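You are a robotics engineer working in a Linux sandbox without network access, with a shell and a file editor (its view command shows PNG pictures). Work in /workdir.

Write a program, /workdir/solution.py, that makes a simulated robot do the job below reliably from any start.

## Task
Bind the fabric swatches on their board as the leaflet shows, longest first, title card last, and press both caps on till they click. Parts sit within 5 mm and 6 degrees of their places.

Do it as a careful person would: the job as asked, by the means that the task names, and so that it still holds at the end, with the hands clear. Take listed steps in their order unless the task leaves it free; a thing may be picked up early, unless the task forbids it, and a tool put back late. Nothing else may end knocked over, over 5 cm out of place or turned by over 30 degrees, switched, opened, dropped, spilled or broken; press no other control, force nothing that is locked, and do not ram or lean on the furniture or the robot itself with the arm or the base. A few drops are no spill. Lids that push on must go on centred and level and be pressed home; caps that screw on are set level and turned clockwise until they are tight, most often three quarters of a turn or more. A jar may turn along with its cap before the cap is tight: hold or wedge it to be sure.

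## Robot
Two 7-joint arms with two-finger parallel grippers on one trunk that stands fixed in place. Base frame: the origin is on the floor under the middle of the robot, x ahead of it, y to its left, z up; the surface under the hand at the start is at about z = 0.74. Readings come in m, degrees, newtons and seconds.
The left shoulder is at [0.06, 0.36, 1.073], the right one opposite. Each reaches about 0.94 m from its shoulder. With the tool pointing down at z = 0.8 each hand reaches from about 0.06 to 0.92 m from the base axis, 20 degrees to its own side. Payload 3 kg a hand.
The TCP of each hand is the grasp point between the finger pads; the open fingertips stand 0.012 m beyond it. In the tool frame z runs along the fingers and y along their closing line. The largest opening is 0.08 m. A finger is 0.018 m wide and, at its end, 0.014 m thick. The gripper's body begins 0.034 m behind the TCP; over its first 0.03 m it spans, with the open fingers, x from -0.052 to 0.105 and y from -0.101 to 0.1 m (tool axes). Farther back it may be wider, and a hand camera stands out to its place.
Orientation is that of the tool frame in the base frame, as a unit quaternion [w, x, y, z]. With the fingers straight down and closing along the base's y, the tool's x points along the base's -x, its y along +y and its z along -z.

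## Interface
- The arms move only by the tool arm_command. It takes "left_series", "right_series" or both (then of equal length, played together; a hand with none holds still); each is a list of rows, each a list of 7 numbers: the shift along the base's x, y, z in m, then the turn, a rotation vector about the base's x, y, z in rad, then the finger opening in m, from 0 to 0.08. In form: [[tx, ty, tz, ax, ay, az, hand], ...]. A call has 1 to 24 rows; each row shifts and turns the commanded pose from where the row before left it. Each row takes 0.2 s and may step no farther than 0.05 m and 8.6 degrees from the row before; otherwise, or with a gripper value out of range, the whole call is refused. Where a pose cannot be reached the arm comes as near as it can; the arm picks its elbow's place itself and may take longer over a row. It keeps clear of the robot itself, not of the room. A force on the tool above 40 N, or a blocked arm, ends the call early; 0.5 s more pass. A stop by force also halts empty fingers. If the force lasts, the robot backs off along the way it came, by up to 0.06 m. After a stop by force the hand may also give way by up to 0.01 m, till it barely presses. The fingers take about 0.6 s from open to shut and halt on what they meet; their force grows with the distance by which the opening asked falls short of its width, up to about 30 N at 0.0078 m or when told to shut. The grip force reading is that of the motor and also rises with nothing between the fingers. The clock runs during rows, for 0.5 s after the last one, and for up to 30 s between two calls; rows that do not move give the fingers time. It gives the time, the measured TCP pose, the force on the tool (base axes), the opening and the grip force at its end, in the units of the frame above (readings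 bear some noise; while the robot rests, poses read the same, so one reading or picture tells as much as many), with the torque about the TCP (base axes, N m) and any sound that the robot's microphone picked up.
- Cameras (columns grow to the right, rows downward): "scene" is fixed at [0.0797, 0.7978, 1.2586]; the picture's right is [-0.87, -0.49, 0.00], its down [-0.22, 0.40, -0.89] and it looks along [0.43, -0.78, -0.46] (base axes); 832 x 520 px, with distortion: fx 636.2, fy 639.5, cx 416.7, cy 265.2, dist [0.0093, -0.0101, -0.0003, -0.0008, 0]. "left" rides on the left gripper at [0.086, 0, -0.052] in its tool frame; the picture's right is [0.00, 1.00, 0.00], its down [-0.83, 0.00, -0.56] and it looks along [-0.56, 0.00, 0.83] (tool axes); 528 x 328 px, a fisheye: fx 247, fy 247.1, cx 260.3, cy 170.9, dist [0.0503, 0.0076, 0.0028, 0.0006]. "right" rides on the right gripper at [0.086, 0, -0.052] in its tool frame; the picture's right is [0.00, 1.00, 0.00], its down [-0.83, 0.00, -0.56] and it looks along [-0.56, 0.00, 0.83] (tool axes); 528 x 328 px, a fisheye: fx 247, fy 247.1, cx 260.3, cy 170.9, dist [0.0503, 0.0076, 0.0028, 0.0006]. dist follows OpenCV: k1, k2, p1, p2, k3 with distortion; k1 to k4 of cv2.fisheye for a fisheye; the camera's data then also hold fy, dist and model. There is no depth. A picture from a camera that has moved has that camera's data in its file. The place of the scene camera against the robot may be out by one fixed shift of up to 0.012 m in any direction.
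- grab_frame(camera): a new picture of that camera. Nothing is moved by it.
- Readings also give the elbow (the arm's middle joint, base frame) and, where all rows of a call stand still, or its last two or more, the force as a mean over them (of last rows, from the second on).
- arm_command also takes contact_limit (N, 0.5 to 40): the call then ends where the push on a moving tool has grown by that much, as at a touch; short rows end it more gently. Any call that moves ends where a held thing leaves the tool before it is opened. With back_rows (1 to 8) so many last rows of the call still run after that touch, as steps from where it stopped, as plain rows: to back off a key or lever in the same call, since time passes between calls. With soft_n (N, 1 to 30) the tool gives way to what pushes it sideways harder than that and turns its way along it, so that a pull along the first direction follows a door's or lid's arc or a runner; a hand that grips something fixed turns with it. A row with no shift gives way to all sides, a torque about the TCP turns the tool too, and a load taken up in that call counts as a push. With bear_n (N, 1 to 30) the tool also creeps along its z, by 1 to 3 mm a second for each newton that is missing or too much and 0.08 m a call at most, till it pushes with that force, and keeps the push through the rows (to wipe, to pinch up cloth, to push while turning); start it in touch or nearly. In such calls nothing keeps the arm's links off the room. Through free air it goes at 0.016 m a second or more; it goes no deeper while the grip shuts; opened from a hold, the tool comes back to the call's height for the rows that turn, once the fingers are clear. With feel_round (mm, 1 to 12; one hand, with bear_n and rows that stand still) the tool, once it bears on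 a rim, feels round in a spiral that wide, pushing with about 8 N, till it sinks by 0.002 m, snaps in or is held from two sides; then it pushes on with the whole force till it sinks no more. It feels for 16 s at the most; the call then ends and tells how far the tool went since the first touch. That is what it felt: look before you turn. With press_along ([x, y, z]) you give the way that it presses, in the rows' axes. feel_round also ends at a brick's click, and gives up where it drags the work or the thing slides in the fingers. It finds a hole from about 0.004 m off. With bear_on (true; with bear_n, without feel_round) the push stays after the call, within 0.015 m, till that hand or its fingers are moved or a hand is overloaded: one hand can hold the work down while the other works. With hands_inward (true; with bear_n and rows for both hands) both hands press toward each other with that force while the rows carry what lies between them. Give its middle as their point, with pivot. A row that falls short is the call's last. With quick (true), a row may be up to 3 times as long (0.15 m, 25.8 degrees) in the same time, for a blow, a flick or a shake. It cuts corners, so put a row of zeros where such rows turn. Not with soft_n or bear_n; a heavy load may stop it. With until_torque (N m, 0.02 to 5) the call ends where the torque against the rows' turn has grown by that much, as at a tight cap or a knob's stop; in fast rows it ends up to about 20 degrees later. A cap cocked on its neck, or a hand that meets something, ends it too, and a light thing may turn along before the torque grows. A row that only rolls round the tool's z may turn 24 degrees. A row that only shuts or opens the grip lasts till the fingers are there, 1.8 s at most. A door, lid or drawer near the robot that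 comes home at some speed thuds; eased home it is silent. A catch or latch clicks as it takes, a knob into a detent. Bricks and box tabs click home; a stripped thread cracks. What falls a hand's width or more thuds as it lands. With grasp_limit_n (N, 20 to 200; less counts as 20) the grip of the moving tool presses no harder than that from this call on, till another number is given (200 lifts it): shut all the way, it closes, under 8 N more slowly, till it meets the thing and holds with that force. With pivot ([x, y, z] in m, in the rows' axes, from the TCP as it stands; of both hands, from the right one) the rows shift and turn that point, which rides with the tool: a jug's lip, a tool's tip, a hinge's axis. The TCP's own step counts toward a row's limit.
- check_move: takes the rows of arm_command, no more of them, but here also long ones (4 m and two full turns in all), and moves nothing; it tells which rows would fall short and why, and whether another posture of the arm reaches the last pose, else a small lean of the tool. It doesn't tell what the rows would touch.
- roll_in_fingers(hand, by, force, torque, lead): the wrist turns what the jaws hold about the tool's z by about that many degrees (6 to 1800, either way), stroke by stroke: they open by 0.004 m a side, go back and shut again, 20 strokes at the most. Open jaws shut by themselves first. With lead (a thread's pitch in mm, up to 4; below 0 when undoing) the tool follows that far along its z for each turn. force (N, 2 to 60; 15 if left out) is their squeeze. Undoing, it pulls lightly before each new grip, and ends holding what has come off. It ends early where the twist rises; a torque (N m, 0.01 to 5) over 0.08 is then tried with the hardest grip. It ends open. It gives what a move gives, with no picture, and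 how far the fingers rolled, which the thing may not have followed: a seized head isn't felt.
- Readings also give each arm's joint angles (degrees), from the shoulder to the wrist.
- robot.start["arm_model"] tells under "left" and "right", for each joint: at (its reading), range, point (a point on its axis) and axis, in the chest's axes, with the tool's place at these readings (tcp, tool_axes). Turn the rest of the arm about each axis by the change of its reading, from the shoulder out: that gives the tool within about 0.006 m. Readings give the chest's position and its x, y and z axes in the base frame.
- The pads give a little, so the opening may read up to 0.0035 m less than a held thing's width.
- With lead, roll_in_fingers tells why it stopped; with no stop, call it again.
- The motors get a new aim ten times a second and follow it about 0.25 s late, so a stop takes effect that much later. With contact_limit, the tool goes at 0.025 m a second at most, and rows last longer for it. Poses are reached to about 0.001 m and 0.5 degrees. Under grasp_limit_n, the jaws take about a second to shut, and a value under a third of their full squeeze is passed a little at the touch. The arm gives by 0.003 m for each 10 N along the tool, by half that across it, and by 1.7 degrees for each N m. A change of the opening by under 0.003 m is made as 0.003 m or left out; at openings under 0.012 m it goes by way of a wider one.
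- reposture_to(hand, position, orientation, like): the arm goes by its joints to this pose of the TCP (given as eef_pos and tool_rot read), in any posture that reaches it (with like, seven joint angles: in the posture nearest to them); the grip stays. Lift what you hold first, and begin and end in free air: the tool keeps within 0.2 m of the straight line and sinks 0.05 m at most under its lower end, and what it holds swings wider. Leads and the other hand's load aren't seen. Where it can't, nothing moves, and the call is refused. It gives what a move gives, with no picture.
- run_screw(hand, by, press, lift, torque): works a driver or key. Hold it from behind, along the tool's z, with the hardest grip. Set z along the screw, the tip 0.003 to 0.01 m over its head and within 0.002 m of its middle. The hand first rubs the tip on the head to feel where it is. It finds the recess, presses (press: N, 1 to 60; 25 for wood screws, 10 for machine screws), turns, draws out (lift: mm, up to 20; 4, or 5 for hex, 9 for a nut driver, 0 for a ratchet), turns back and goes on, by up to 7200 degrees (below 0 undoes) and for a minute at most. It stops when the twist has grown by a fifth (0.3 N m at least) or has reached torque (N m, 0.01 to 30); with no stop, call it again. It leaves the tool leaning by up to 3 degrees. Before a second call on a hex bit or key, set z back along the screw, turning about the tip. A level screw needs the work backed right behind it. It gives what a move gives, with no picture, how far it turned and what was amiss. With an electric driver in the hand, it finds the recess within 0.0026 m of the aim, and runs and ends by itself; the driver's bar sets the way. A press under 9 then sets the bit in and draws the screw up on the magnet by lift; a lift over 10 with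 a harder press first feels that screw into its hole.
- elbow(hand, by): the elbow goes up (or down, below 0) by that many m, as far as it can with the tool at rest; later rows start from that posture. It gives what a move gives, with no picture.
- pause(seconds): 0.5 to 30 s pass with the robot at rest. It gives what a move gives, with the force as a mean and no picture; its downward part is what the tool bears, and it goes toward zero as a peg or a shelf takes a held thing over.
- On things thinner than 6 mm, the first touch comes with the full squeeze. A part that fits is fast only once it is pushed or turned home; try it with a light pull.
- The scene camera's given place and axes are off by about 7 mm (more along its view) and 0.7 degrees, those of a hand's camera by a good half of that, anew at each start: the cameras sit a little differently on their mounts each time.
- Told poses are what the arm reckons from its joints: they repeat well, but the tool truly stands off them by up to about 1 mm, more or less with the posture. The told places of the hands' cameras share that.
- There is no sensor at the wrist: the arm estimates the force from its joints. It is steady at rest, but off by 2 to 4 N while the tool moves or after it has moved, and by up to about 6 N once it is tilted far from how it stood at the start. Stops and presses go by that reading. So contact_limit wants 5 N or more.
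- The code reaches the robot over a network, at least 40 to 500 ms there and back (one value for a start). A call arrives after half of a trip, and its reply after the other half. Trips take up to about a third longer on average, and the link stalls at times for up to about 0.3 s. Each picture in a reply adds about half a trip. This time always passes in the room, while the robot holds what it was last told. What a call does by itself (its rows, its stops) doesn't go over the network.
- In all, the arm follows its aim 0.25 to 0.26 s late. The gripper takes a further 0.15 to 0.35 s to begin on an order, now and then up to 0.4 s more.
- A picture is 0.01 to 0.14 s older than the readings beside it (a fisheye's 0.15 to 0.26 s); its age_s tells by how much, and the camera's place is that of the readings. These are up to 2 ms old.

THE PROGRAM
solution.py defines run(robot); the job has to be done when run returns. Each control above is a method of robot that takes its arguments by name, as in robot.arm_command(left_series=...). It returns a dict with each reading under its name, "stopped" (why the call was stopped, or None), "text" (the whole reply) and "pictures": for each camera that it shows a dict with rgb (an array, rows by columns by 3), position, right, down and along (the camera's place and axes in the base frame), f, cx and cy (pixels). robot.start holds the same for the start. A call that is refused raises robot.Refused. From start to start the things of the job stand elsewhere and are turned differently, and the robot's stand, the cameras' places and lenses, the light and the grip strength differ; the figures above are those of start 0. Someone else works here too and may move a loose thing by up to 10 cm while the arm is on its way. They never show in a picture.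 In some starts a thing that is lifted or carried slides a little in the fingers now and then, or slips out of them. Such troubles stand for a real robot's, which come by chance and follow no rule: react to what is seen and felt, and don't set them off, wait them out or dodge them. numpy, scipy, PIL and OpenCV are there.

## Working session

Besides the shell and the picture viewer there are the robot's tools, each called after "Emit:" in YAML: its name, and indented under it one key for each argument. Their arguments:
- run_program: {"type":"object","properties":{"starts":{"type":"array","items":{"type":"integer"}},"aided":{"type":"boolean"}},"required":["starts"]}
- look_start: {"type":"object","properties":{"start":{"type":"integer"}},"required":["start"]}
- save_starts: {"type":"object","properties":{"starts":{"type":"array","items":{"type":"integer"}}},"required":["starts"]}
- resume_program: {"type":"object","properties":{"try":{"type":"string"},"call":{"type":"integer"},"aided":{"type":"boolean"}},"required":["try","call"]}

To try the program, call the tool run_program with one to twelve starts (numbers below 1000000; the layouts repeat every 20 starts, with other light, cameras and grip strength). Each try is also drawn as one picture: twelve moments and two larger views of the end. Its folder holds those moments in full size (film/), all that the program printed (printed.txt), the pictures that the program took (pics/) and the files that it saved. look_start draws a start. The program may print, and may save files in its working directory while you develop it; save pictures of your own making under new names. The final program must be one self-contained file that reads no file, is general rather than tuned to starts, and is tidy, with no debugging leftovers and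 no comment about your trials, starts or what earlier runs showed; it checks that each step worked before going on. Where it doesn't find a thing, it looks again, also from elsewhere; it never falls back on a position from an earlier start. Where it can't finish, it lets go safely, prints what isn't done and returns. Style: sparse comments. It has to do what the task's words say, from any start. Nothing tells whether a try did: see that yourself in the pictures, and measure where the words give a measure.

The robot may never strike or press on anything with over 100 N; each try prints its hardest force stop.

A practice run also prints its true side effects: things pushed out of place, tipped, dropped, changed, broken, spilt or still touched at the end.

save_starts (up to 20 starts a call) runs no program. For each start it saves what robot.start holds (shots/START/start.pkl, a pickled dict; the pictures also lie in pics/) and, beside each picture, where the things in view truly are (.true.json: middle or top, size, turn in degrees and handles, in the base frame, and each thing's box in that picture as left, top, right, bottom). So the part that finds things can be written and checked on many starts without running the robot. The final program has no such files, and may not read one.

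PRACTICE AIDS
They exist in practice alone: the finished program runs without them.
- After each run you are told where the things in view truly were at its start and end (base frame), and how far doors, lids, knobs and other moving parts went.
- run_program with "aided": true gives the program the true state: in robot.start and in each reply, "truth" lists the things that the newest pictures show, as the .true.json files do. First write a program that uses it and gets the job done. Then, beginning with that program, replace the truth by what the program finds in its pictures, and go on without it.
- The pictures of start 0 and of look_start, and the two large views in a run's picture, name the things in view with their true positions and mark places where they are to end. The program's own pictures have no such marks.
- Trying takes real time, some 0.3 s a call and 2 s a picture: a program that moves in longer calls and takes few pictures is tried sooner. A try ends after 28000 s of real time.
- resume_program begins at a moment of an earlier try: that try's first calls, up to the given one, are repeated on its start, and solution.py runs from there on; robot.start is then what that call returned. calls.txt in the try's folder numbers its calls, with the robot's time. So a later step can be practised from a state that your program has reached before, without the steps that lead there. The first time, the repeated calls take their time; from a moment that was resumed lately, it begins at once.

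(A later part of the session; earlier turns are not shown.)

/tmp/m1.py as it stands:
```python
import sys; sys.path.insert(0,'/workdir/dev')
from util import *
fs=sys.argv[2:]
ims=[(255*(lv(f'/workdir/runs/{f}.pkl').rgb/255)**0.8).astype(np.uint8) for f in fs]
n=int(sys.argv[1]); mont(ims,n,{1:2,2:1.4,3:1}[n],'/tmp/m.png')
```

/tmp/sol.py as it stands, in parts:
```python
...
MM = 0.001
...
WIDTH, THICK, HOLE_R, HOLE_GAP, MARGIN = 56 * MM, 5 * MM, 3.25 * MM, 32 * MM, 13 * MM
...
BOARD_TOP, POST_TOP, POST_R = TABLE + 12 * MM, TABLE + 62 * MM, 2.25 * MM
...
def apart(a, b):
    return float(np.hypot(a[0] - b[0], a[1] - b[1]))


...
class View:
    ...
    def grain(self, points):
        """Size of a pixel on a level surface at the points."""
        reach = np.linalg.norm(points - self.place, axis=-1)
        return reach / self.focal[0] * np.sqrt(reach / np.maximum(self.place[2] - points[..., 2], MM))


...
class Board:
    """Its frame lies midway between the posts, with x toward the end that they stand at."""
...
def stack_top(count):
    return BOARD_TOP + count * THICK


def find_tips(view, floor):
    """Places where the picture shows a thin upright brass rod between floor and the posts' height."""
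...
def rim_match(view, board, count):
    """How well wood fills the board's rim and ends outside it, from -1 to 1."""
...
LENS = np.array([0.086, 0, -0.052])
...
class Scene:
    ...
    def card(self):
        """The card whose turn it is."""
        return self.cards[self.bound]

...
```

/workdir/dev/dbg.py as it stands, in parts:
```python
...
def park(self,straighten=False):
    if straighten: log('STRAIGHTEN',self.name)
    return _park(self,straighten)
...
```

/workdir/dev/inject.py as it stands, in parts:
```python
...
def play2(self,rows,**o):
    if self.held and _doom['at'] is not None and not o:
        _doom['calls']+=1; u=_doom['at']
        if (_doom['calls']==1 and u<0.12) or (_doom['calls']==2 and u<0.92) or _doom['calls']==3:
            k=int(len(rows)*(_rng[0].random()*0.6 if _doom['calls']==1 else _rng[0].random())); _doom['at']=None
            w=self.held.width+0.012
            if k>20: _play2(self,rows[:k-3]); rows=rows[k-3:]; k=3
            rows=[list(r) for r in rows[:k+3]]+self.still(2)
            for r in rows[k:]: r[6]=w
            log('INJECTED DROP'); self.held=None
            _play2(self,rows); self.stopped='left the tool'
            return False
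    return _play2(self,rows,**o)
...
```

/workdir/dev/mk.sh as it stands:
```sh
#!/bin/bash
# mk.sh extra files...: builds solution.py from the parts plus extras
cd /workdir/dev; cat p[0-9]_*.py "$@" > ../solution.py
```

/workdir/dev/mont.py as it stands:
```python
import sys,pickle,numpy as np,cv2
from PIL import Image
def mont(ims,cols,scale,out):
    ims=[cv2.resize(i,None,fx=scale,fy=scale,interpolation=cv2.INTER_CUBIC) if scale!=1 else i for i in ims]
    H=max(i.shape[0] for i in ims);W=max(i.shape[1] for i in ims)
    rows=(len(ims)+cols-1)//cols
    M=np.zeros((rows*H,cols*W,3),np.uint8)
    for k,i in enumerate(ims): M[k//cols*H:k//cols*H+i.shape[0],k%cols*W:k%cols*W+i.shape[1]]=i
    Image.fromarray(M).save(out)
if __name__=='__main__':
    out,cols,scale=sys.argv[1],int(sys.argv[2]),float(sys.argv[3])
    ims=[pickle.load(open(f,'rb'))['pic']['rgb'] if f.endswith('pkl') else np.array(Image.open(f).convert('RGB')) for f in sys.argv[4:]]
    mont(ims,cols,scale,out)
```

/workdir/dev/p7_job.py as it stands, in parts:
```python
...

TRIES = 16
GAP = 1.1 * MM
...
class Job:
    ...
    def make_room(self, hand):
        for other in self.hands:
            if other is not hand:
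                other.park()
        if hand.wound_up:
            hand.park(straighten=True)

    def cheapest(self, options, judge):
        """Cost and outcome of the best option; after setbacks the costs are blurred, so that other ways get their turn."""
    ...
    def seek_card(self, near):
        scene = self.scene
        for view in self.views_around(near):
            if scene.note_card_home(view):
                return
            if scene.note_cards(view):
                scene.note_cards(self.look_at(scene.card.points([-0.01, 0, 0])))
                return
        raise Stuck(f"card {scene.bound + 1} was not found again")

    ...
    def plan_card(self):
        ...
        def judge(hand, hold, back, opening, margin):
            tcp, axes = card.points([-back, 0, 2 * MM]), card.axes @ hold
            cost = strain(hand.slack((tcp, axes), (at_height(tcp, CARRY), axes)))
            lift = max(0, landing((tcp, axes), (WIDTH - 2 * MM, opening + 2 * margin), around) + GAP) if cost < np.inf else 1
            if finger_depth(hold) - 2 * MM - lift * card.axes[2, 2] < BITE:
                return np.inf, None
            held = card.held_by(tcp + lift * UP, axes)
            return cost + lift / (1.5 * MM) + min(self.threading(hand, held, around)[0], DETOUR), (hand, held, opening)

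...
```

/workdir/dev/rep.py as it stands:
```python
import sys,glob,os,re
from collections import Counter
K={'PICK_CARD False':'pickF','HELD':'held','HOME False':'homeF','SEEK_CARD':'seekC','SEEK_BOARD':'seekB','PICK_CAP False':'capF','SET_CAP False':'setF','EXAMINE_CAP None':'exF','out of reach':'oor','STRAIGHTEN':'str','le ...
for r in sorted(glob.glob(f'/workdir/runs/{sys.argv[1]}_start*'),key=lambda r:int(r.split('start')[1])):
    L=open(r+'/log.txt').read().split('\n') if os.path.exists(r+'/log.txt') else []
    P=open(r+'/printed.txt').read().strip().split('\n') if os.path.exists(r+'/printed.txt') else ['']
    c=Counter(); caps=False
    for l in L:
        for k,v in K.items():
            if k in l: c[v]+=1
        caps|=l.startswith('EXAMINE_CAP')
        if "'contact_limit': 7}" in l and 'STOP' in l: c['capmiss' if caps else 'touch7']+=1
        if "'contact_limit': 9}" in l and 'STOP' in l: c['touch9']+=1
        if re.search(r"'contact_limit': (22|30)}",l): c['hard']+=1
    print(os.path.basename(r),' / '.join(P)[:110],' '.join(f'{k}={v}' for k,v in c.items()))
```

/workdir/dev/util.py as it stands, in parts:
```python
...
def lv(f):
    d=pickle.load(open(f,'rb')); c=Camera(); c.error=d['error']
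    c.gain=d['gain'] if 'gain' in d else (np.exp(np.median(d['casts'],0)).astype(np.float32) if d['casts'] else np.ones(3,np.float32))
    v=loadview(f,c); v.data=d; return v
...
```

Emit:
run_program:
  starts: [0,2,5,7]
  aided: true

```text
start 0: the program crashed; ended at 81 s after 44 calls; force stops 0; side effects: none; picture: runs/018_start0/film.png
truly, at the start (base frame, m): swatch board middle [0.463, -0.126, 0.771], turned 93.0 degrees; fabric swatch middle [0.673, -0.177, 0.753], turned -84.0 degrees; fabric swatch middle [0.514, 0.301, 0.753], turned -72.0 degrees; fabric swatch middle [0.568, 0.135, 0.753], turned -72.0 degrees; fabric swatch middle [0.69, -0.35, 0.753], turned -84.0 degrees; fabric swatch middle [0.487, 0.383, 0.753], turned -72.0 degrees; fabric swatch middle [0.664, -0.09, 0.753], turned -84.0 degrees; fabric swatch middle [0.541, 0.218, 0.753], turned -72.0 degrees; title card middle [0.682, -0.263, 0.753], turned -84.0 degrees; brass cap middle [0.696, 0.055, 0.748], turned -76.0 degrees; brass cap middle [0.69, 0.004, 0.748], turned -61.0 degrees; card rest middle [0.528, 0.259, 0.745], turned -72.0 degrees; card rest middle [0.677, -0.22, 0.745], turned -84.0 degrees; swatch leaflet middle [0.869, 0.092, 0.873], turned -91.0 degrees
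truly, at the end (base frame, m): swatch board middle [0.463, -0.126, 0.771], turned 93.0 degrees; fabric swatch middle [0.6, -0.129, 0.756], turned -152.0 degrees; fabric swatch middle [0.514, 0.301, 0.753], turned -72.0 degrees; fabric swatch middle [0.568, 0.135, 0.753], turned -72.0 degrees; fabric swatch middle [0.69, -0.35, 0.753], turned -84.0 degrees; fabric swatch middle [0.487, 0.383, 0.753], turned -72.0 degrees; fabric swatch middle [0.664, -0.09, 0.753], turned -84.0 degrees; fabric swatch middle [0.541, 0.218, 0.753], turned -72.0 degrees; title card middle [0.682, -0.263, 0.753], turned -84.0 degrees; brass cap middle [0.696, 0.055, 0.748], turned -76.0 degrees; brass cap middle [0.69, 0.004, 0.748], turned -61.0 degrees; card rest middle [0.528, 0.259, 0.745], turned -72.0 degrees; card rest middle [0.677, -0.22, 0.745], turned -84.0 degrees; mitten pack middle [0.59, -0.78, 0.748], turned -4.0 degrees; folded bib middle [0.45, -0.78, 0.748], turned 3.0 degrees
Traceback (most recent call last):
  File "solution.py", line 1715, in run
    try: _run(robot)
         ~~~~^^^^^^^
  File "solution.py", line 1634, in run
    job.bind_card()
    ~~~~~~~~~~~~~^^
  File "solution.py", line 1427, in bind_card
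    near = hand.released.place
           ^^^^^^^^^^^^^^^^^^^
AttributeError: 'NoneType' object has no attribute 'place'

start 2: the program crashed; ended at 88 s after 42 calls; force stops 0; side effects: none; picture: runs/018_start2/film.png
truly, at the start (base frame, m): swatch board middle [0.631, 0.067, 0.771], turned -88.0 degrees; fabric swatch middle [0.658, -0.126, 0.753], turned -90.0 degrees; fabric swatch middle [0.535, 0.415, 0.753], turned -101.0 degrees; fabric swatch middle [0.502, 0.245, 0.753], turned -101.0 degrees; fabric swatch middle [0.657, -0.3, 0.753], turned -90.0 degrees; fabric swatch middle [0.552, 0.501, 0.753], turned -101.0 degrees; fabric swatch middle [0.659, -0.039, 0.753], turned -90.0 degrees; fabric swatch middle [0.519, 0.33, 0.753], turned -101.0 degrees; title card middle [0.658, -0.213, 0.753], turned -90.0 degrees; brass cap middle [0.502, 0.096, 0.748], turned -57.0 degrees; brass cap middle [0.471, -0.175, 0.748], turned -2.0 degrees; card rest middle [0.527, 0.373, 0.745], turned -101.0 degrees; swatch leaflet middle [0.905, 0.212, 0.873], turned -87.0 degrees; card rest middle [0.658, -0.17, 0.745], turned -90.0 degrees
truly, at the end (base frame, m): swatch board middle [0.631, 0.067, 0.771], turned -88.0 degrees; fabric swatch middle [0.658, -0.126, 0.753], turned -91.0 degrees; fabric swatch middle [0.535, 0.415, 0.753], turned -101.0 degrees; fabric swatch middle [0.502, 0.245, 0.753], turned -101.0 degrees; fabric swatch middle [0.657, -0.3, 0.753], turned -90.0 degrees; fabric swatch middle [0.552, 0.501, 0.753], turned -101.0 degrees; fabric swatch middle [0.659, -0.039, 0.753], turned -90.0 degrees; fabric swatch middle [0.519, 0.33, 0.753], turned -101.0 degrees; title card middle [0.658, -0.213, 0.753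], turned -90.0 degrees; brass cap middle [0.502, 0.096, 0.748], turned -57.0 degrees; brass cap middle [0.471, -0.175, 0.748], turned -2.0 degrees; card rest middle [0.527, 0.373, 0.745], turned -101.0 degrees; mitten pack middle [0.59, -0.68, 0.748], turned -4.0 degrees; folded bib middle [0.45, -0.68, 0.748], turned 3.0 degrees; card rest middle [0.658, -0.17, 0.745], turned -90.0 degrees; teal mailer left inner wall middle [0.488, -0.786, 0.741], turned to 0.0 degrees (shut 90.0, open 0.0)
truly, parts that move: teal mailer left inner wall turns from 90 (shut) to 0 (open) degrees: 0 at the start, 0 to 0 on the way, 0 at the end
Traceback (most recent call last):
  File "solution.py", line 1715, in run
    try: _run(robot)
         ~~~~^^^^^^^
  File "solution.py", line 1634, in run
    job.bind_card()
    ~~~~~~~~~~~~~^^
  File "solution.py", line 1427, in bind_card
    near = hand.released.place
           ^^^^^^^^^^^^^^^^^^^
AttributeError: 'NoneType' object has no attribute 'place'

start 5: the program ran to its end; ended at 956 s after 573 calls; force stops 0; side effects: none; picture: runs/018_start5/film.png
truly, at the start (base frame, m): swatch board middle [0.657, 0.012, 0.771], turned -91.0 degrees; fabric swatch middle [0.657, -0.194, 0.753], turned -85.0 degrees; fabric swatch middle [0.699, 0.298, 0.753], turned -91.0 degrees; fabric swatch middle [0.694, 0.124, 0.753], turned -91.0 degrees; fabric swatch middle [0.674, -0.367, 0.753], turned -85.0 degrees; fabric swatch middle [0.701, 0.385, 0.753], turned -91.0 degrees; fabric swatch middle [0.649, -0.107, 0.753], turned -85.0 degrees; fabric swatch middle [0.697, 0.211, 0.753], turned -91.0 degrees; title card middle [0.665, -0.281, 0.753], turned -85.0 degrees; brass cap middle [0.562, 0.25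, 0.748], turned -3.0 degrees; brass cap middle [0.504, -0.073, 0.748], turned -156.0 degrees; card rest middle [0.698, 0.255, 0.745], turned -91.0 degrees; card rest middle [0.661, -0.237, 0.745], turned -85.0 degrees
truly, at the end (base frame, m): swatch board middle [0.66, 0.017, 0.771], turned -91.0 degrees; fabric swatch middle [0.657, 0.017, 0.754], turned -91.0 degrees; fabric swatch middle [0.665, 0.017, 0.759], turned -91.0 degrees; fabric swatch middle [0.672, 0.018, 0.764], turned -93.0 degrees; fabric swatch middle [0.679, 0.019, 0.769], turned -94.0 degrees; fabric swatch middle [0.687, 0.016, 0.774], turned -92.0 degrees; fabric swatch middle [0.695, 0.017, 0.779], turned -92.0 degrees; fabric swatch middle [0.702, 0.016, 0.784], turned -91.0 degrees; title card middle [0.709, 0.016, 0.789], turned -91.0 degrees; brass cap middle [0.727, 0.0, 0.8], turned -156.0 degrees; brass cap middle [0.728, 0.032, 0.8], turned -136.0 degrees; card rest middle [0.661, -0.237, 0.745], turned -85.0 degrees; card rest middle [0.698, 0.255, 0.745], turned -91.0 degrees; mitten pack middle [0.64, -0.78, 0.748], turned -4.0 degrees; folded bib middle [0.5, -0.78, 0.748], turned 3.0 degrees
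Done: all cards are bound and both caps are on.

start 7: the program crashed; ended at 85 s after 44 calls; force stops 0; side effects: none; picture: runs/018_start7/film.png
truly, at the start (base frame, m): swatch board middle [0.625, 0.07, 0.771], turned -93.0 degrees; fabric swatch middle [0.656, -0.175, 0.753], turned -80.0 degrees; fabric swatch middle [0.644, 0.35, 0.753], turned -103.0 degrees; fabric swatch middle [0.603, 0.181, 0.753], turned -103.0 degrees; fabric swatch middle [0.686, -0.346, 0.753], turned -80.0 degrees; fabric swatch middle [0.664, 0.435, 0.753], turned -103.0 degrees; fabric swatch middle [0.641, -0.089, 0.753], turned -80.0 degrees; fabric swatch middle [0.624, 0.265, 0.753], turned -103.0 degrees; title card middle [0.671, -0.261, 0.753], turned -80.0 degrees; brass cap middle [0.42, -0.003, 0.748], turned -173.0 degrees; brass cap middle [0.611, 0.001, 0.748], turned 154.0 degrees; card rest middle [0.663, -0.218, 0.745], turned -80.0 degrees; card rest middle [0.634, 0.308, 0.745], turned -103.0 degrees; swatch leaflet middle [0.88, 0.083, 0.873], turned -96.0 degrees
truly, at the end (base frame, m): swatch board middle [0.625, 0.07, 0.771], turned -93.0 degrees; fabric swatch middle [0.589, 0.073, 0.754], turned -93.0 degrees; fabric swatch middle [0.644, 0.35, 0.753], turned -103.0 degrees; fabric swatch middle [0.603, 0.181, 0.753], turned -103.0 degrees; fabric swatch middle [0.686, -0.346, 0.753], turned -80.0 degrees; fabric swatch middle [0.664, 0.435, 0.753], turned -103.0 degrees; fabric swatch middle [0.641, -0.089, 0.753], turned -80.0 degrees; fabric swatch middle [0.624, 0.265, 0.753], turned -103.0 degrees; title card middle [0.671, -0.261, 0.753], turned -80.0 degrees; brass cap middle [0.42, -0.003, 0.748], turned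 -173.0 degrees; brass cap middle [0.611, 0.001, 0.748], turned 154.0 degrees; card rest middle [0.634, 0.308, 0.745], turned -103.0 degrees; card rest middle [0.663, -0.218, 0.745], turned -80.0 degrees; mitten pack middle [0.59, -0.73, 0.748], turned -4.0 degrees; folded bib middle [0.45, -0.73, 0.748], turned 3.0 degrees; teal mailer left inner wall middle [0.488, -0.836, 0.741], turned to 0.0 degrees (shut 90.0, open 0.0)
truly, parts that move: teal mailer left inner wall turns from 90 (shut) to 0 (open) degrees: 0 at the start, 0 to 0 on the way, 0 at the end
Traceback (most recent call last):
  File "solution.py", line 1715, in run
    try: _run(robot)
         ~~~~^^^^^^^
  File "solution.py", line 1634, in run
    job.bind_card()
    ~~~~~~~~~~~~~^^
  File "solution.py", line 1427, in bind_card
    near = hand.released.place
           ^^^^^^^^^^^^^^^^^^^
AttributeError: 'NoneType' object has no attribute 'place'
```

```bash
cd /workdir; sed -i "s/log('INJECTED DROP'); self.held=None/log('INJECTED DROP'); h=self.held; self.held=None/; s/_play2(self,rows); self.stopped='left the tool'/_play2(self,rows); self.stopped='left the tool'; self.held=h; self._lose()/" dev/inject.py; python dev/rep.py 018; grep -vE "^  (play|board|look)" runs/018_start5/log.txt | grep -v REGARD | cut -c1-200; grep -n STOP runs/018_start5/log.txt | cut -c1-220
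```

```text
018_start0 Traceback (most recent call last): /   File "<frozen runpy>", line 203, in _run_module_as_main /   File "<froz inj=1 TRACE=1
018_start2 Traceback (most recent call last): /   File "<frozen runpy>", line 203, in _run_module_as_main /   File "<froz inj=1 TRACE=1
018_start5 Done: all cards are bound and both caps are on. touch7=1 slip=1 homeF=11 seekC=5 inj=7 str=7 seekB=3 setF=3 drag=6 put=1
018_start7 Traceback (most recent call last): /   File "<frozen runpy>", line 203, in _run_module_as_main /   File "<froz inj=1 TRACE=1
CALIBRATE ('left', True, [0.03, -0.1, 0.09], [3.0, 1.8, 3.6])
CALIBRATE ('right', True, [-0.28, -0.28, 0.07], [1.8, 4.5, 4.4])
PLAN_CARD 0 right pos [-35.0, -0.0, 2.0] lean 12.0 roll 0.0 yaw -0.0 op 0.072 at [728.1, -186.3, 756.0] yaw 6 pitch 0 roll 0 sup 0.00 | err [0.5, 0.6, 0.5] true tilt 0
PICK_CARD True
THREAD_CARD 
NOTE_CARD_HOME True
PLAN_CARD 1 left pos [-35.0, 0.0, 2.0] lean 20.0 roll 0.0 yaw 0.0 op 0.072 at [762.8, 297.8, 756.0] yaw -1 pitch 0 roll 0 sup 0.00 | err [0.3, 1.4, 0.5] true tilt 0
PICK_CARD True
THREAD_CARD 
NOTE_CARD_HOME True
PLAN_CARD 2 right pos [-35.0, 0.0, 2.0] lean 27.0 roll 0.0 yaw 0.0 op 0.072 at [750.6, 123.2, 756.0] yaw -1 pitch 0 roll 0 sup 1.00 | err [0.6, 0.4, 0.5] true tilt 0
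PICK_CARD True
THREAD_CARD 
NOTE_CARD_HOME False
SEEK_CARD at [755.1, 127.5, 756.0] yaw -0 pitch 0 roll 0 sup 1.00 | err [0.1, 0.5, 0.5] true tilt 0
PLAN_CARD 2 left pos [-42.0, -0.0, 2.0] lean 20.0 roll 0.0 yaw 0.0 op 0.072 at [755.1, 127.5, 756.0] yaw -0 pitch 0 roll 0 sup 1.00 | err [0.1, 0.5, 0.5] true tilt 0
PICK_CARD True
THREAD_CARD 
NOTE_CARD_HOME True
PLAN_CARD 3 right pos [-29.0, -0.0, 2.0] lean 12.0 roll 0.0 yaw 0.0 op 0.072 at [722.8, -362.6, 756.0] yaw 6 pitch 0 roll 0 sup 1.00 | err [0.5, -0.5, 0.5] true tilt 0
PICK_CARD True
INJECTED DROP
THREAD_CARD 
NOTE_CARD_HOME False
SEEK_CARD at [696.9, -11.1, 772.0] yaw -0 pitch 0 roll 0 sup 1.00 | err [0.4, 0.1, 0.5] true tilt 0
PLAN_CARD 3 right pos [-35.0, -0.0, 8.5] lean 4.0 roll 0.0 yaw 0.0 op 0.072 at [696.9, -11.1, 772.0] yaw -0 pitch 0 roll 0 sup 1.00 | err [0.4, 0.1, 0.5] true tilt 0
PICK_CARD True
THREAD_CARD 
NOTE_CARD_HOME True
PLAN_CARD 4 left pos [-42.0, -0.0, 2.5] lean 4.0 roll 0.0 yaw 0.0 op 0.072 at [743.2, 385.6, 756.0] yaw -1 pitch 0 roll 0 sup 0.95 | err [1.3, 1.4, 0.5] true tilt 0
PICK_CARD True
INJECTED DROP
THREAD_CARD 
NOTE_CARD_HOME False
NOTE_CARD_HOME False
NOTE_CARD_HOME False
SEEK_CARD at [695.6, 29.9, 777.0] yaw -1 pitch 0 roll 0 sup 0.96 | err [-0.4, 0.4, 0.5] true tilt 0
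PLAN_CARD 4 left pos [-35.0, 0.0, 9.2] lean 20.0 roll 0.0 yaw -0.0 op 0.072 at [695.6, 29.9, 777.0] yaw -1 pitch 0 roll 0 sup 0.96 | err [-0.4, 0.4, 0.5] true tilt 0
PICK_CARD True
THREAD_CARD 
NOTE_CARD_HOME True
PLAN_CARD 5 left pos [-49.0, -0.0, 2.0] lean 20.0 roll 0.0 yaw 0.0 op 0.072 at [682.0, -104.4, 756.0] yaw 5 pitch 0 roll 0 sup 1.00 | err [-0.3, -0.6, 0.5] true tilt 0
PICK_CARD True
INJECTED DROP
THREAD_CARD 
NOTE_CARD_HOME False
NOTE_CARD_HOME False
NOTE_CARD_HOME False
SEEK_CARD at [694.2, 13.6, 782.0] yaw -2 pitch 0 roll 0 sup 1.00 | err [0.7, 0.5, 0.5] true tilt 0
PLAN_CARD 5 right pos [-68.0, 0.0, 7.0] lean 27.0 roll 0.0 yaw -0.0 op 0.072 at [694.2, 13.6, 782.0] yaw -2 pitch 0 roll 0 sup 1.00 | err [0.7, 0.5, 0.5] true tilt 0
PICK_CARD True
STRAIGHTEN right
STRAIGHTEN right
STRAIGHTEN right
SEEK_BOARD None
STRAIGHTEN right
STRAIGHTEN right
STRAIGHTEN right
SEEK_BOARD None
THREAD_CARD 
STRAIGHTEN right
NOTE_CARD_HOME True
PLAN_CARD 6 left pos [-42.0, 0.0, 2.0] lean 12.0 roll 0.0 yaw -0.0 op 0.072 at [723.0, 212.8, 756.0] yaw -1 pitch 0 roll 0 sup 1.00 | err [0.0, 2.4, 0.5] true tilt 0
PICK_CARD True
INJECTED DROP
THREAD_CARD 
NOTE_CARD_HOME False
NOTE_CARD_HOME False
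NOTE_CARD_HOME False
SEEK_CARD at [722.2, 15.2, 806.2] yaw -1 pitch 17 roll -0 sup 0.99 | err [0.0, 0.9, 0.2] true tilt 17
PLAN_CARD 6 left pos [-35.0, 0.0, 2.0] lean 12.0 roll -0.0 yaw 0.0 op 0.072 at [722.2, 15.2, 806.2] yaw -1 pitch 17 roll -0 sup 0.99 | err [0.0, 0.9, 0.2] true tilt 17
PICK_CARD True
THREAD_CARD 
NOTE_CARD_HOME True
PLAN_CARD 7 right pos [-35.0, 0.0, 2.0] lean 12.0 roll 0.0 yaw 0.0 op 0.072 at [684.2, -279.3, 756.0] yaw 5 pitch 0 roll 0 sup 0.98 | err [0.7, -0.0, 0.5] true tilt 0
PICK_CARD True
THREAD_CARD 
NOTE_CARD_HOME True
EXAMINE_CAP at [503.9, -72.0, 748.2] dome -180/0 sup 0.86 | err [-0.1, 1.0, 0.2] true tilt 0 yaw -156
PLAN_CAP right hd 0 lean 5 op 0.034 off [0.0, 0.0, 6.3]
PICK_CAP True
SEEK_BOARD None
PRESS_CAP True
SET_CAP True
EXAMINE_CAP at [562.8, 250.1, 747.5] dome -180/0 sup 0.78 | err [0.8, 0.1, -0.5] true tilt 0 yaw -3
PLAN_CAP left hd 20 lean 5 op 0.034 off [0.0, 0.0, 6.3]
PICK_CAP True
INJECTED DROP
SET_CAP False
EXAMINE_CAP at [640.0, 63.7, 747.9] dome -180/0 sup 0.75 | err [1.0, -0.3, -0.1] true tilt 0 yaw -49
PLAN_CAP None
DRAG [0.6188 0.0849 0.7479]
EXAMINE_CAP at [627.4, 77.2, 748.8] dome -180/0 sup 0.88 | err [0.4, 0.2, 0.8] true tilt 0 yaw -50
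PLAN_CAP left hd 100 lean 5 op 0.034 off [0.0, 0.0, 6.3]
INJECTED DROP
PICK_CAP True
SET_CAP False
EXAMINE_CAP at [626.9, 78.2, 748.1] dome -180/0 sup 0.86 | err [0.9, 0.2, 0.1] true tilt 0 yaw -50
PLAN_CAP left hd 90 lean 5 op 0.034 off [0.0, 0.0, 6.3]
PICK_CAP True
INJECTED DROP
SET_CAP False
EXAMINE_CAP at [689.2, 62.8, 748.9] dome 120/90 sup 0.75 | err [1.2, -0.2, 0.9] true tilt 87 yaw 32
PLAN_CAP None
DRAG [0.5968 0.1011 0.7489]
EXAMINE_CAP at [669.4, 68.8, 749.4] dome 160/90 sup 0.52 | err [-0.6, -1.2, 0.4] true tilt 144 yaw 53
PLAN_CAP None
DRAG [0.6417 0.0803 0.7494]
EXAMINE_CAP at [655.7, 75.0, 749.2] dome 20/90 sup 0.81 | err [-0.3, -0.0, 1.2] true tilt 90 yaw 107
PLAN_CAP None
DRAG [0.591  0.1018 0.7492]
EXAMINE_CAP at [646.7, 87.5, 749.6] dome 40/90 sup 0.81 | err [0.7, 0.5, 1.6] true tilt 90 yaw 126
PLAN_CAP None
DRAG [0.5972 0.137  0.7496]
EXAMINE_CAP at [635.3, 101.6, 749.0] dome 40/90 sup 0.83 | err [0.3, -0.4, 1.0] true tilt 90 yaw -47
PLAN_CAP None
DRAG [0.6076 0.1131 0.749 ]
EXAMINE_CAP at [622.5, 108.3, 749.3] dome 60/90 sup 0.88 | err [0.5, 0.3, 1.3] true tilt 90 yaw 150
PLAN_CAP left hd 60 lean -26 op 0.034 off [0.0, 0.0, 8.3]
PICK_CAP True
PUT_DOWN
EXAMINE_CAP at [579.4, 142.5, 747.9] dome -180/0 sup 0.84 | err [0.4, 0.5, -0.1] true tilt 0 yaw -85
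PLAN_CAP right hd 30 lean 5 op 0.034 off [0.0, 0.0, 6.3]
PICK_CAP True
PRESS_CAP True
SET_CAP True
110:  play l 10 {'contact_limit': 7} -> [0.6918, 0.0114, 0.772] hd -0 ln 17 F [-0.9, -0.3, -1.1] op 0.0555 t 122.9 STOP the force on the tool changed by as much as w  
129:  play r 4  -> [0.7148, 0.1258, 0.8388] hd -1 ln 27 F [0.3, -1.7, -0.4] op 0.0405 t 149.2 STOP the held thing left the tool; the commanded p  
550:  play r 6 {'contact_limit': 14} -> [0.728, 0.0307, 0.8061] hd 21 ln 5 F [0.6, -1.1, -0.5] op 0.0156 t 589.2 STOP the force on the tool changed by as much as w ['heard: snap'] 
593:  play l 11 {'contact_limit': 6} -> [0.6402, 0.0635, 0.7693] hd 100 ln 0 F [-0.8, 0.5, -0.5] op 0.0 t 649.9 STOP the force on the tool changed by as much as w  
658:  play r 12 {'contact_limit': 6} -> [0.689, 0.0649, 0.7696] hd -80 ln -0 F [0.1, -2.1, 0.0] op 0.0 t 743.2 STOP the force on the tool changed by as much as w  
678:  play l 12 {'contact_limit': 6} -> [0.6694, 0.0697, 0.7733] hd 140 ln 0 F [-0.4, 1.5, -0.9] op 0.0 t 781.9 STOP the force on the tool changed by as much as w  
695:  play l 11 {'contact_limit': 6} -> [0.6571, 0.0747, 0.7692] hd -20 ln -0 F [-1.2, 0.4, -0.5] op 0.0 t 809.9 STOP the force on the tool changed by as much as w  
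712:  play l 11 {'contact_limit': 6} -> [0.648, 0.0885, 0.7693] hd -40 ln 0 F [-0.7, -0.1, -1.7] op 0.0 t 834.8 STOP the force on the tool changed by as much as w  
729:  play l 12 {'contact_limit': 6} -> [0.6363, 0.102, 0.7694] hd -20 ln -0 F [0.3, 0.9, -1.7] op 0.0 t 860.0 STOP the force on the tool changed by as much as w  
793:  play r 6 {'contact_limit': 14} -> [0.7288, -0.0002, 0.8064] hd -42 ln 5 F [1.9, -2.4, -2.9] op 0.0156 t 947.6 STOP the force on the tool changed by as much as w ['heard: snap'] 
```

```bash
cd /workdir; grep -n "^  board (" runs/018_start5/log.txt | awk '{print $1,$3,$4,$6}' | tr '\n' ' '; echo; sed -n '305,372p' runs/018_start5/log.txt | cut -c1-170;  sed -n '515,545p' runs/018_start5/log.txt | cut -c1-170
```

```text
39: ([724.4, 11.3, -1.8, 42: ([724.9, 10.2, -0.3, 47: ([724.4, 11.6, -0.9, 66: ([724.4, 11.6, -0.9, 86: ([724.3, 11.7, -0.6, 103: ([725.1, 11.5, -0.6, 119: ([726.0, 11.6, -0.6, 137: ([725.8, 11.1, -0.9, 156: ([725.9, 11.4, -0.7, 174: ([726.0, 10.7, -0.8, 196: ([726.7, 11.2, -0.8, 216: ([725.7, 11.3, -0.7, 229: ([725.8, 11.3, -0.7, 250: ([726.3, 11.0, -0.9, 254: ([726.2, 10.9, -0.8, 258: ([727.0, 11.5, -1.2, 277: ([726.5, 14.4, -1.7, 290: ([726.3, 14.7, -1.5, 310: ([727.1, 14.7, -1.6, 314: ([726.7, 14.3, -1.7, 318: ([726.8, 14.7, -1.7, 353: ([727.1, 14.5, -1.4, 373: ([726.7, 14.7, -1.1, 378: ([726.7, 15.0, -1.8, 397: ([727.0, 14.8, -1.0, 414: ([726.7, 14.6, -1.6, 449: ([726.7, 14.6, -1.6, 477: ([726.7, 14.6, -1.7, 494: ([726.9, 14.9, -1.3, 513: ([726.9, 14.6, -1.5, 539: ([726.7, 15.7, -1.8, 544: ([726.5, 14.7, -2.2, 554: ([724.0, 14.3, 13.8, 783: ([728.5, 15.7, -2.0, 797: ([722.7, 12.2, -4.0, 
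  look v073.pkl
REGARD_CARD None
THREAD_CARD 
  play l 5  -> [0.6916, 0.0152, 0.8302] hd -1 ln 21 F [-0.6, 0.9, -1.9] op 0.0204 t 337.0   
  look v074.pkl
  board ([727.1, 14.7, 802.0], -1.6, 32.4, 0.8)
NOTE_CARD_HOME False
  play l 7  -> [0.6554, 0.0153, 0.8298] hd -1 ln 21 F [-0.5, 0.2, -1.9] op 0.0 t 339.3   
  look v075.pkl
  board ([726.7, 14.3, 802.0], -1.7, 32.6, 0.7)
NOTE_CARD_HOME False
  play l 8  -> [0.6665, 0.0336, 0.8899] hd -17 ln 20 F [-1.2, 0.2, -1.2] op 0.0 t 341.7   
  look v076.pkl
  board ([726.8, 14.7, 802.0], -1.7, 31.8, 0.8)
NOTE_CARD_HOME False
  play l 5  -> [0.6251, 0.0345, 0.8347] hd -19 ln 20 F [-1.0, 0.3, -1.2] op 0.0 t 344.3   
  look v077.pkl
SEEK_CARD at [694.2, 13.6, 782.0] yaw -2 pitch 0 roll 0 sup 1.00 | err [0.7, 0.5, 0.5] true tilt 0
PLAN_CARD 5 right pos [-68.0, 0.0, 7.0] lean 27.0 roll 0.0 yaw -0.0 op 0.072 at [694.2, 13.6, 782.0] yaw -2 pitch 0 roll 0 sup 1.00 | err [0.7, 0.5, 0.5] true tilt 0
  play l 17  -> [0.5792, 0.4403, 0.9204] hd 35 ln 5 F [0.5, -0.3, -1.4] op 0.0 t 354.3   
  play r 17  -> [0.6274, 0.0161, 0.8291] hd -2 ln 27 F [0.0, -1.7, 0.0] op 0.072 t 358.3   
  look v078.pkl
  play r 2 {'contact_limit': 9} -> [0.626, 0.0157, 0.8172] hd -1 ln 27 F [0.7, -1.6, 1.3] op 0.072 t 360.5   
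  look v079.pkl
  play r 7 {'contact_limit': 9} -> [0.6261, 0.0157, 0.7891] hd -1 ln 27 F [0.5, -1.7, 0.6] op 0.072 t 363.7   
  play r 4 {'grasp_limit_n': 20} -> [0.6261, 0.0157, 0.789] hd -1 ln 27 F [0.5, -1.8, 0.6] op 0.0552 t 365.9   
  play r 3  -> [0.6256, 0.0153, 0.8399] hd -1 ln 27 F [1.8, -1.8, -1.2] op 0.0549 t 367.2   
PICK_CARD True
  look v080.pkl
REGARD_CARD pos [-79.5, -0.7, 11.1] lean 58.9 roll -0.6 yaw -0.6
  play r 9  -> [0.6149, 0.0175, 0.8383] hd -2 ln 59 F [1.4, -2.5, 0.2] op 0.0549 t 370.4   
  look v081.pkl
REGARD_CARD pos [-79.9, -0.8, 12.3] lean 58.4 roll -0.7 yaw -0.6
  board None
STRAIGHTEN right
  play r 19  -> [0.5794, -0.4404, 0.9199] hd -35 ln 5 F [-1.3, -0.5, -2.2] op 0.0549 t 375.1   
  play r 15  -> [0.6274, 0.0167, 0.8904] hd -2 ln 59 F [1.4, -2.5, 0.2] op 0.0549 t 379.8   
  look v082.pkl
  board None
STRAIGHTEN right
  play r 17  -> [0.5795, -0.4398, 0.92] hd -35 ln 5 F [-1.5, -0.5, -0.8] op 0.0549 t 384.1   
  play r 15  -> [0.6497, 0.0166, 0.8909] hd -2 ln 59 F [0.0, -4.5, 0.2] op 0.0549 t 388.9   
  look v083.pkl
  board None
STRAIGHTEN right
  play r 17  -> [0.5793, -0.44, 0.9196] hd -35 ln 5 F [0.2, -2.4, -0.3] op 0.0549 t 393.1   
  play r 17  -> [0.6503, 0.1026, 0.8915] hd -2 ln 58 F [-0.4, -1.2, -1.4] op 0.0549 t 398.1   
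  look v084.pkl
  board ([727.1, 14.5, 802.0], -1.4, 32.3, 0.5)
SEEK_BOARD None
  play r 7  -> [0.6152, 0.0162, 0.8389] hd -2 ln 59 F [0.5, -2.1, 0.6] op 0.0549 t 400.4   
  look v085.pkl
REGARD_CARD pos [-79.7, -1.1, 11.7] lean 58.7 roll -0.8 yaw -0.3
  board None
STRAIGHTEN right
  play r 19  -> [0.5801, -0.4401, 0.9199] hd -35 ln 5 F [0.3, -1.4, -1.9] op 0.0549 t 405.3   
  play r 15  -> [0.629, 0.0164, 0.8915] hd -1 ln 58 F [1.2, -2.5, 0.2] op 0.0549 t 410.1   
  look v086.pkl
  board None
STRAIGHTEN right
  play r 17  -> [0.5795, -0.4401, 0.919] hd -35 ln 5 F [0.7, 0.3, -2.4] op 0.0549 t 414.4   
  play r 15  -> [0.6507, 0.015, 0.8909] hd -1 ln 59 F [0.2, -2.3, -0.5] op 0.0549 t 418.9   
  look v087.pkl
  board None
STRAIGHTEN right
  play r 17  -> [0.5809, -0.4402, 0.9201] hd -35 ln 5 F [0.1, -0.4, -2.1] op 0.0549 t 423.2   
  play r 17  -> [0.6505, 0.101, 0.8899] hd -1 ln 59 F [-0.2, -3.2, -0.6] op 0.0549 t 428.3   
  look v088.pkl
  play r 13  -> [0.4548, -0.0919, 0.8345] hd 23 ln 4 F [-1.6, -1.1, 0.1] op 0.0684 t 556.6   
  look v117.pkl
  play r 7  -> [0.4951, -0.134, 0.8353] hd 23 ln 4 F [-1.2, -1.2, 0.2] op 0.0684 t 558.8   
  look v118.pkl
  play r 9  -> [0.4516, -0.0329, 0.8352] hd 23 ln 4 F [0.9, -2.9, -0.7] op 0.0684 t 561.4   
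  look v119.pkl
EXAMINE_CAP at [503.9, -72.0, 748.2] dome -180/0 sup 0.86 | err [-0.1, 1.0, 0.2] true tilt 0 yaw -156
PLAN_CAP right hd 0 lean 5 op 0.034 off [0.0, 0.0, 6.3]
  play r 9  -> [0.4523, -0.0715, 0.8397] hd -0 ln 5 F [0.6, -1.0, -1.7] op 0.0342 t 565.3   
  look v120.pkl
  play r 3  -> [0.5034, -0.0719, 0.8395] hd 0 ln 5 F [0.6, -1.8, 0.0] op 0.0342 t 566.7   
  play r 3 {'contact_limit': 9} -> [0.504, -0.0723, 0.7801] hd 0 ln 5 F [-0.2, -0.8, 0.0] op 0.0342 t 570.0   
  look v121.pkl
  play r 7 {'contact_limit': 9} -> [0.5034, -0.0718, 0.754] hd 0 ln 5 F [0.6, 0.4, 0.9] op 0.0342 t 572.9   
  play r 4 {'grasp_limit_n': 25} -> [0.5034, -0.0718, 0.7539] hd 0 ln 5 F [0.6, 0.4, 0.9] op 0.0156 t 574.8   
  look v122.pkl
  play r 4  -> [0.5038, -0.0721, 0.8397] hd -0 ln 5 F [0.8, -2.1, -3.1] op 0.0156 t 576.4   
PICK_CAP True
  play r 9  -> [0.6903, -0.0416, 0.8352] hd 20 ln 5 F [0.7, -0.3, -0.3] op 0.0156 t 578.9   
  look v123.pkl
REGARD_CAP [0.1, 0.5, -5.7]
  board None
  play r 6  -> [0.6866, -0.0004, 0.8897] hd 21 ln 5 F [-0.4, -3.8, -0.6] op 0.0156 t 581.0   
  look v124.pkl
  board ([726.7, 15.7, 802.0], -1.8, 32.1, 0.7)
SEEK_BOARD None
  play r 5  -> [0.6908, -0.0403, 0.8347] hd 20 ln 5 F [-0.8, -1.1, 0.3] op 0.0156 t 582.9   
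  look v125.pkl
REGARD_CAP [0.1, 0.4, -5.7]
  board ([726.5, 14.7, 802.0], -2.2, 31.8, 0.9)
  play r 4  -> [0.7272, 0.0303, 0.8223] hd 21 ln 5 F [0.0, -2.5, -1.2] op 0.0156 t 584.8   
```

```bash
cd /workdir; cat > /tmp/t1.py <<'E'
import sys; sys.path.insert(0,'/workdir/dev')
from util import *
for a in sys.argv[1:]:
    f,c=a.split(':'); c=int(c)
    v=lv(f'/workdir/runs/{f}.pkl')
    tips=find_tips(v,stack_top(c))
    print(f,[(np.round(t[:2]*1000,1).tolist(),round(s,2)) for t,s in tips])
    for a,_ in tips[:4]:
        for b,_ in tips[:4]:
            if abs(apart(a,b)-HOLE_GAP)<4*MM:
                B=Board(a,b,1); print('    ',round(B.yaw),round(apart(a,b)*1000,1),round(rim_match(v,B,c),2),v.grain(a))
E
python /tmp/t1.py 018_start5/v123:8 018_start5/v125:8;  python /tmp/m1.py 2 018_start5/v123 018_start5/v081
```

```text
018_start5/v123 [([726.2, -1.0], 1.17), ([728.8, 28.9], 1.13)]
     175 30.0 0.2 0.00041819217852040913
     -5 30.0 0.38 0.0004700197538191461
018_start5/v125 [([727.2, 30.6], 1.23), ([725.9, -1.1], 1.19), ([666.7, 33.3], 0.23)]
     -2 31.8 0.85 0.0004747272588358157
     178 31.8 0.56 0.00041697597164056806
```

View /tmp/m.png

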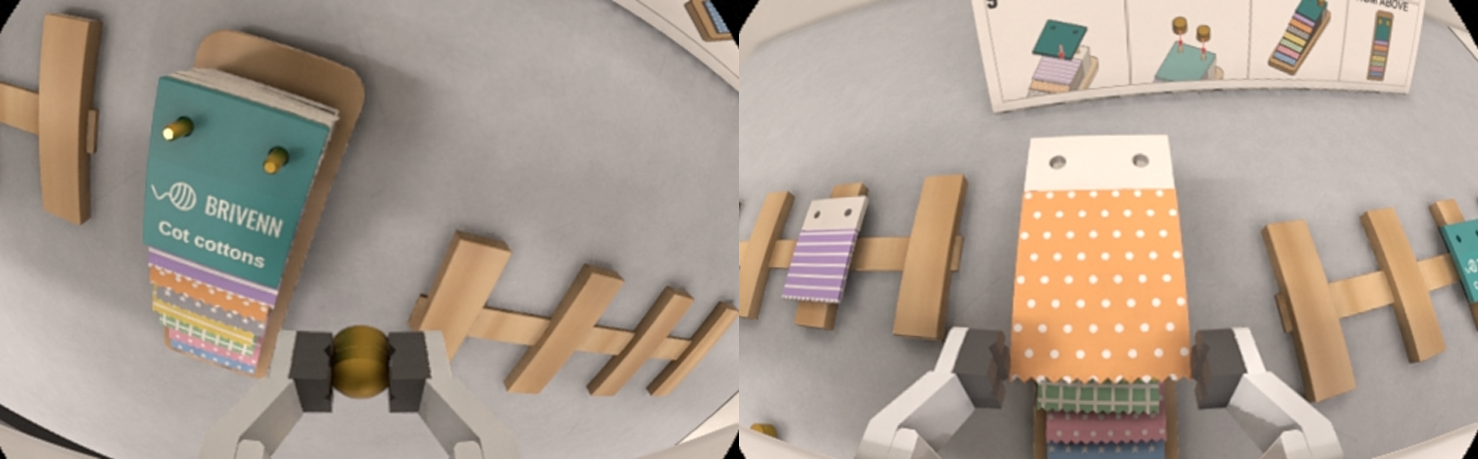

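```bash
cd /workdir/dev; python - <<'E'
def sub(f,a,b):
    s=open(f).read(); assert s.count(a)==1,(f,a,s.count(a)); open(f,'w').write(s.replace(a,b))
sub('p7_job.py','''        if hand.wound_up:
            hand.park(straighten=True)

    def cheapest''','''        if hand.wound_up and not hand.held:
            hand.park(straighten=True)

    def cheapest''')
sub('p7_job.py','''        scene = self.scene
        spots = [[-0.032, 0, POST_TOP + THICK + 0.02],''','''        scene, lens = self.scene, (LENS - held.place) @ held.axes
        back = max(0.032, MARGIN + 0.008 + (MARGIN - lens[0]) * 0.04 / lens[2])
        spots = [[-back, 0, POST_TOP + THICK + 0.02],''')
sub('p7_job.py','''            return cost + lift / (1.5 * MM) + min(''','''            cost += lift / (1.5 * MM) * (1 + abs(back + MARGIN - card.length / 2) / 0.05)
            return cost + min(''')
sub('p7_job.py','''                near = hand.released.place
                views =''','''                hand.grip, near = 0.068, hand.released.place
                views =''')
sub('p7_job.py','TRIES = 16','TRIES = 24')
E
./mk.sh dbg.py inject.py; python /tmp/off.py | head -20
```

```text
0 r35/20/2/72 l35/4/2/72 l35/12/2/72 r29/20/2/72 l29/-4/2/72 l49/20/2/72 l35/4/2/72 r35/12/2/72 L0/5/34 L40/5/34 0.8 2.1
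1 r34/12/2/72 l35/12/2/72 r35/20/2/72 r29/12/2/72 l35/4/3/72 l49/20/2/72 l35/4/2/72 r34/4/2/72 R10/5/34 R0/5/34 0.8 2.2
2 r35/20/2/72 l34/4/2/72 r34/20/2/72 r29/12/2/72 l34/-4/2/72 r49/20/2/72 l34/4/2/72 r35/12/2/72 L0/5/34 R-30/5/34 0.9 2.4
3 r34/12/2/72 l35/12/2/72 r35/20/2/72 r28/12/2/72 l35/4/3/72 l49/20/2/72 r42/20/2/72 r34/12/2/72 L80/5/34 R-50/5/34 0.9 2.1
4 r35/20/2/72 l35/20/2/72 l35/20/2/72 r28/20/2/72 l29/-4/2/72 r41/4/2/72 l42/12/2/72 r35/20/2/72 R0/5/34 R10/5/34 0.7 2.5
5 r34/12/2/72 l35/20/2/72 r34/27/2/72 r28/12/2/72 l48/4/2/72 l49/20/2/72 l41/12/2/72 r34/12/2/72 R0/5/34 L20/5/34 0.9 2.4
6 r34/12/2/72 l41/12/2/72 r35/27/2/67 r29/12/2/72 l48/4/2/72 l49/20/2/72 l41/12/2/72 r34/4/2/72 R10/5/34 L0/5/34 1.3 2.1
7 r35/12/2/72 l35/12/2/72 l35/12/2/72 r29/20/2/72 l35/4/3/72 l49/20/2/72 l35/4/2/72 r35/12/2/72 R30/5/34 L-20/5/34 1.1 2.6
8 l35/20/2/72 l35/20/2/72 l35/20/2/72 r29/12/2/72 l29/-4/2/72 l49/20/2/72 l42/20/2/72 r35/12/2/72 L0/5/34 R-10/23/34 0.9 1.3
9 r35/20/2/72 l35/12/2/72 l34/20/2/72 r28/12/2/72 l35/4/3/72 r49/20/2/72 l42/20/2/72 r34/12/2/72 R-200/-14/34 R-30/14/34 0.6 2.6
10 r35/20/2/72 l35/20/2/72 l35/27/2/72 r29/12/2/72 l57/20/2/72 r48/20/2/72 l42/20/2/72 r35/12/2/72 R10/5/34 R0/5/34 0.5 3.2
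11 r34/20/2/72 l34/12/2/72 l34/12/2/72 r29/12/2/72 l29/-4/2/72 r49/20/2/72 l34/4/2/72 r34/12/2/72 L30/5/34 L-10/5/34 0.6 1.6
12 r42/-4/2/72 l34/4/2/72 l14/-12/2/72 r35/-12/2/72 l29/-4/2/72 l42/4/2/72 l34/4/2/72 r35/-12/2/72 R0/5/34 L20/5/34 2.1 2.2
13 r34/20/2/72 l41/12/2/72 l34/12/2/72 r29/20/2/72 l48/4/2/72 r48/20/2/72 l41/12/2/72 r34/20/2/72 L20/5/34 R0/5/34 0.6 1.8
14 r35/20/2/72 l35/12/2/72 l35/20/2/72 r29/12/2/72 l35/4/3/72 r49/20/2/72 l42/12/2/72 r35/12/2/72 L10/5/34 R-70/5/34 0.6 1.5
15 l35/20/2/72 l35/20/2/72 l35/20/2/72 r35/-4/2/72 l57/20/2/72 l49/20/2/72 l41/20/2/72 l35/20/2/72 L0/5/34 L10/5/34 0.4 1.9
16 r34/12/2/72 l35/12/2/72 l35/20/2/72 r29/12/2/72 l35/4/3/72 l49/20/2/72 l42/12/2/72 r34/4/2/72 R30/23/34 L-10/14/34 0.6 1.6
17 r35/12/2/72 l41/12/2/72 l34/20/2/72 r28/12/2/72 l48/4/2/72 l49/20/2/72 l41/12/2/72 r35/12/2/72 R10/5/34 L30/5/34 0.6 1.6
18 r34/20/2/72 l35/12/2/72 l35/20/2/72 r29/12/2/72 l35/4/3/72 r49/20/2/72 l41/12/2/72 r34/12/2/72 R0/5/34 R-10/5/34 0.6 1.7
19 r35/20/2/72 l34/12/2/72 l34/12/2/72 r29/20/2/72 l28/-4/2/72 r49/20/2/72 l41/12/2/72 r35/20/2/72 L190/-14/34 L-10/5/34 0.5 1.1
```

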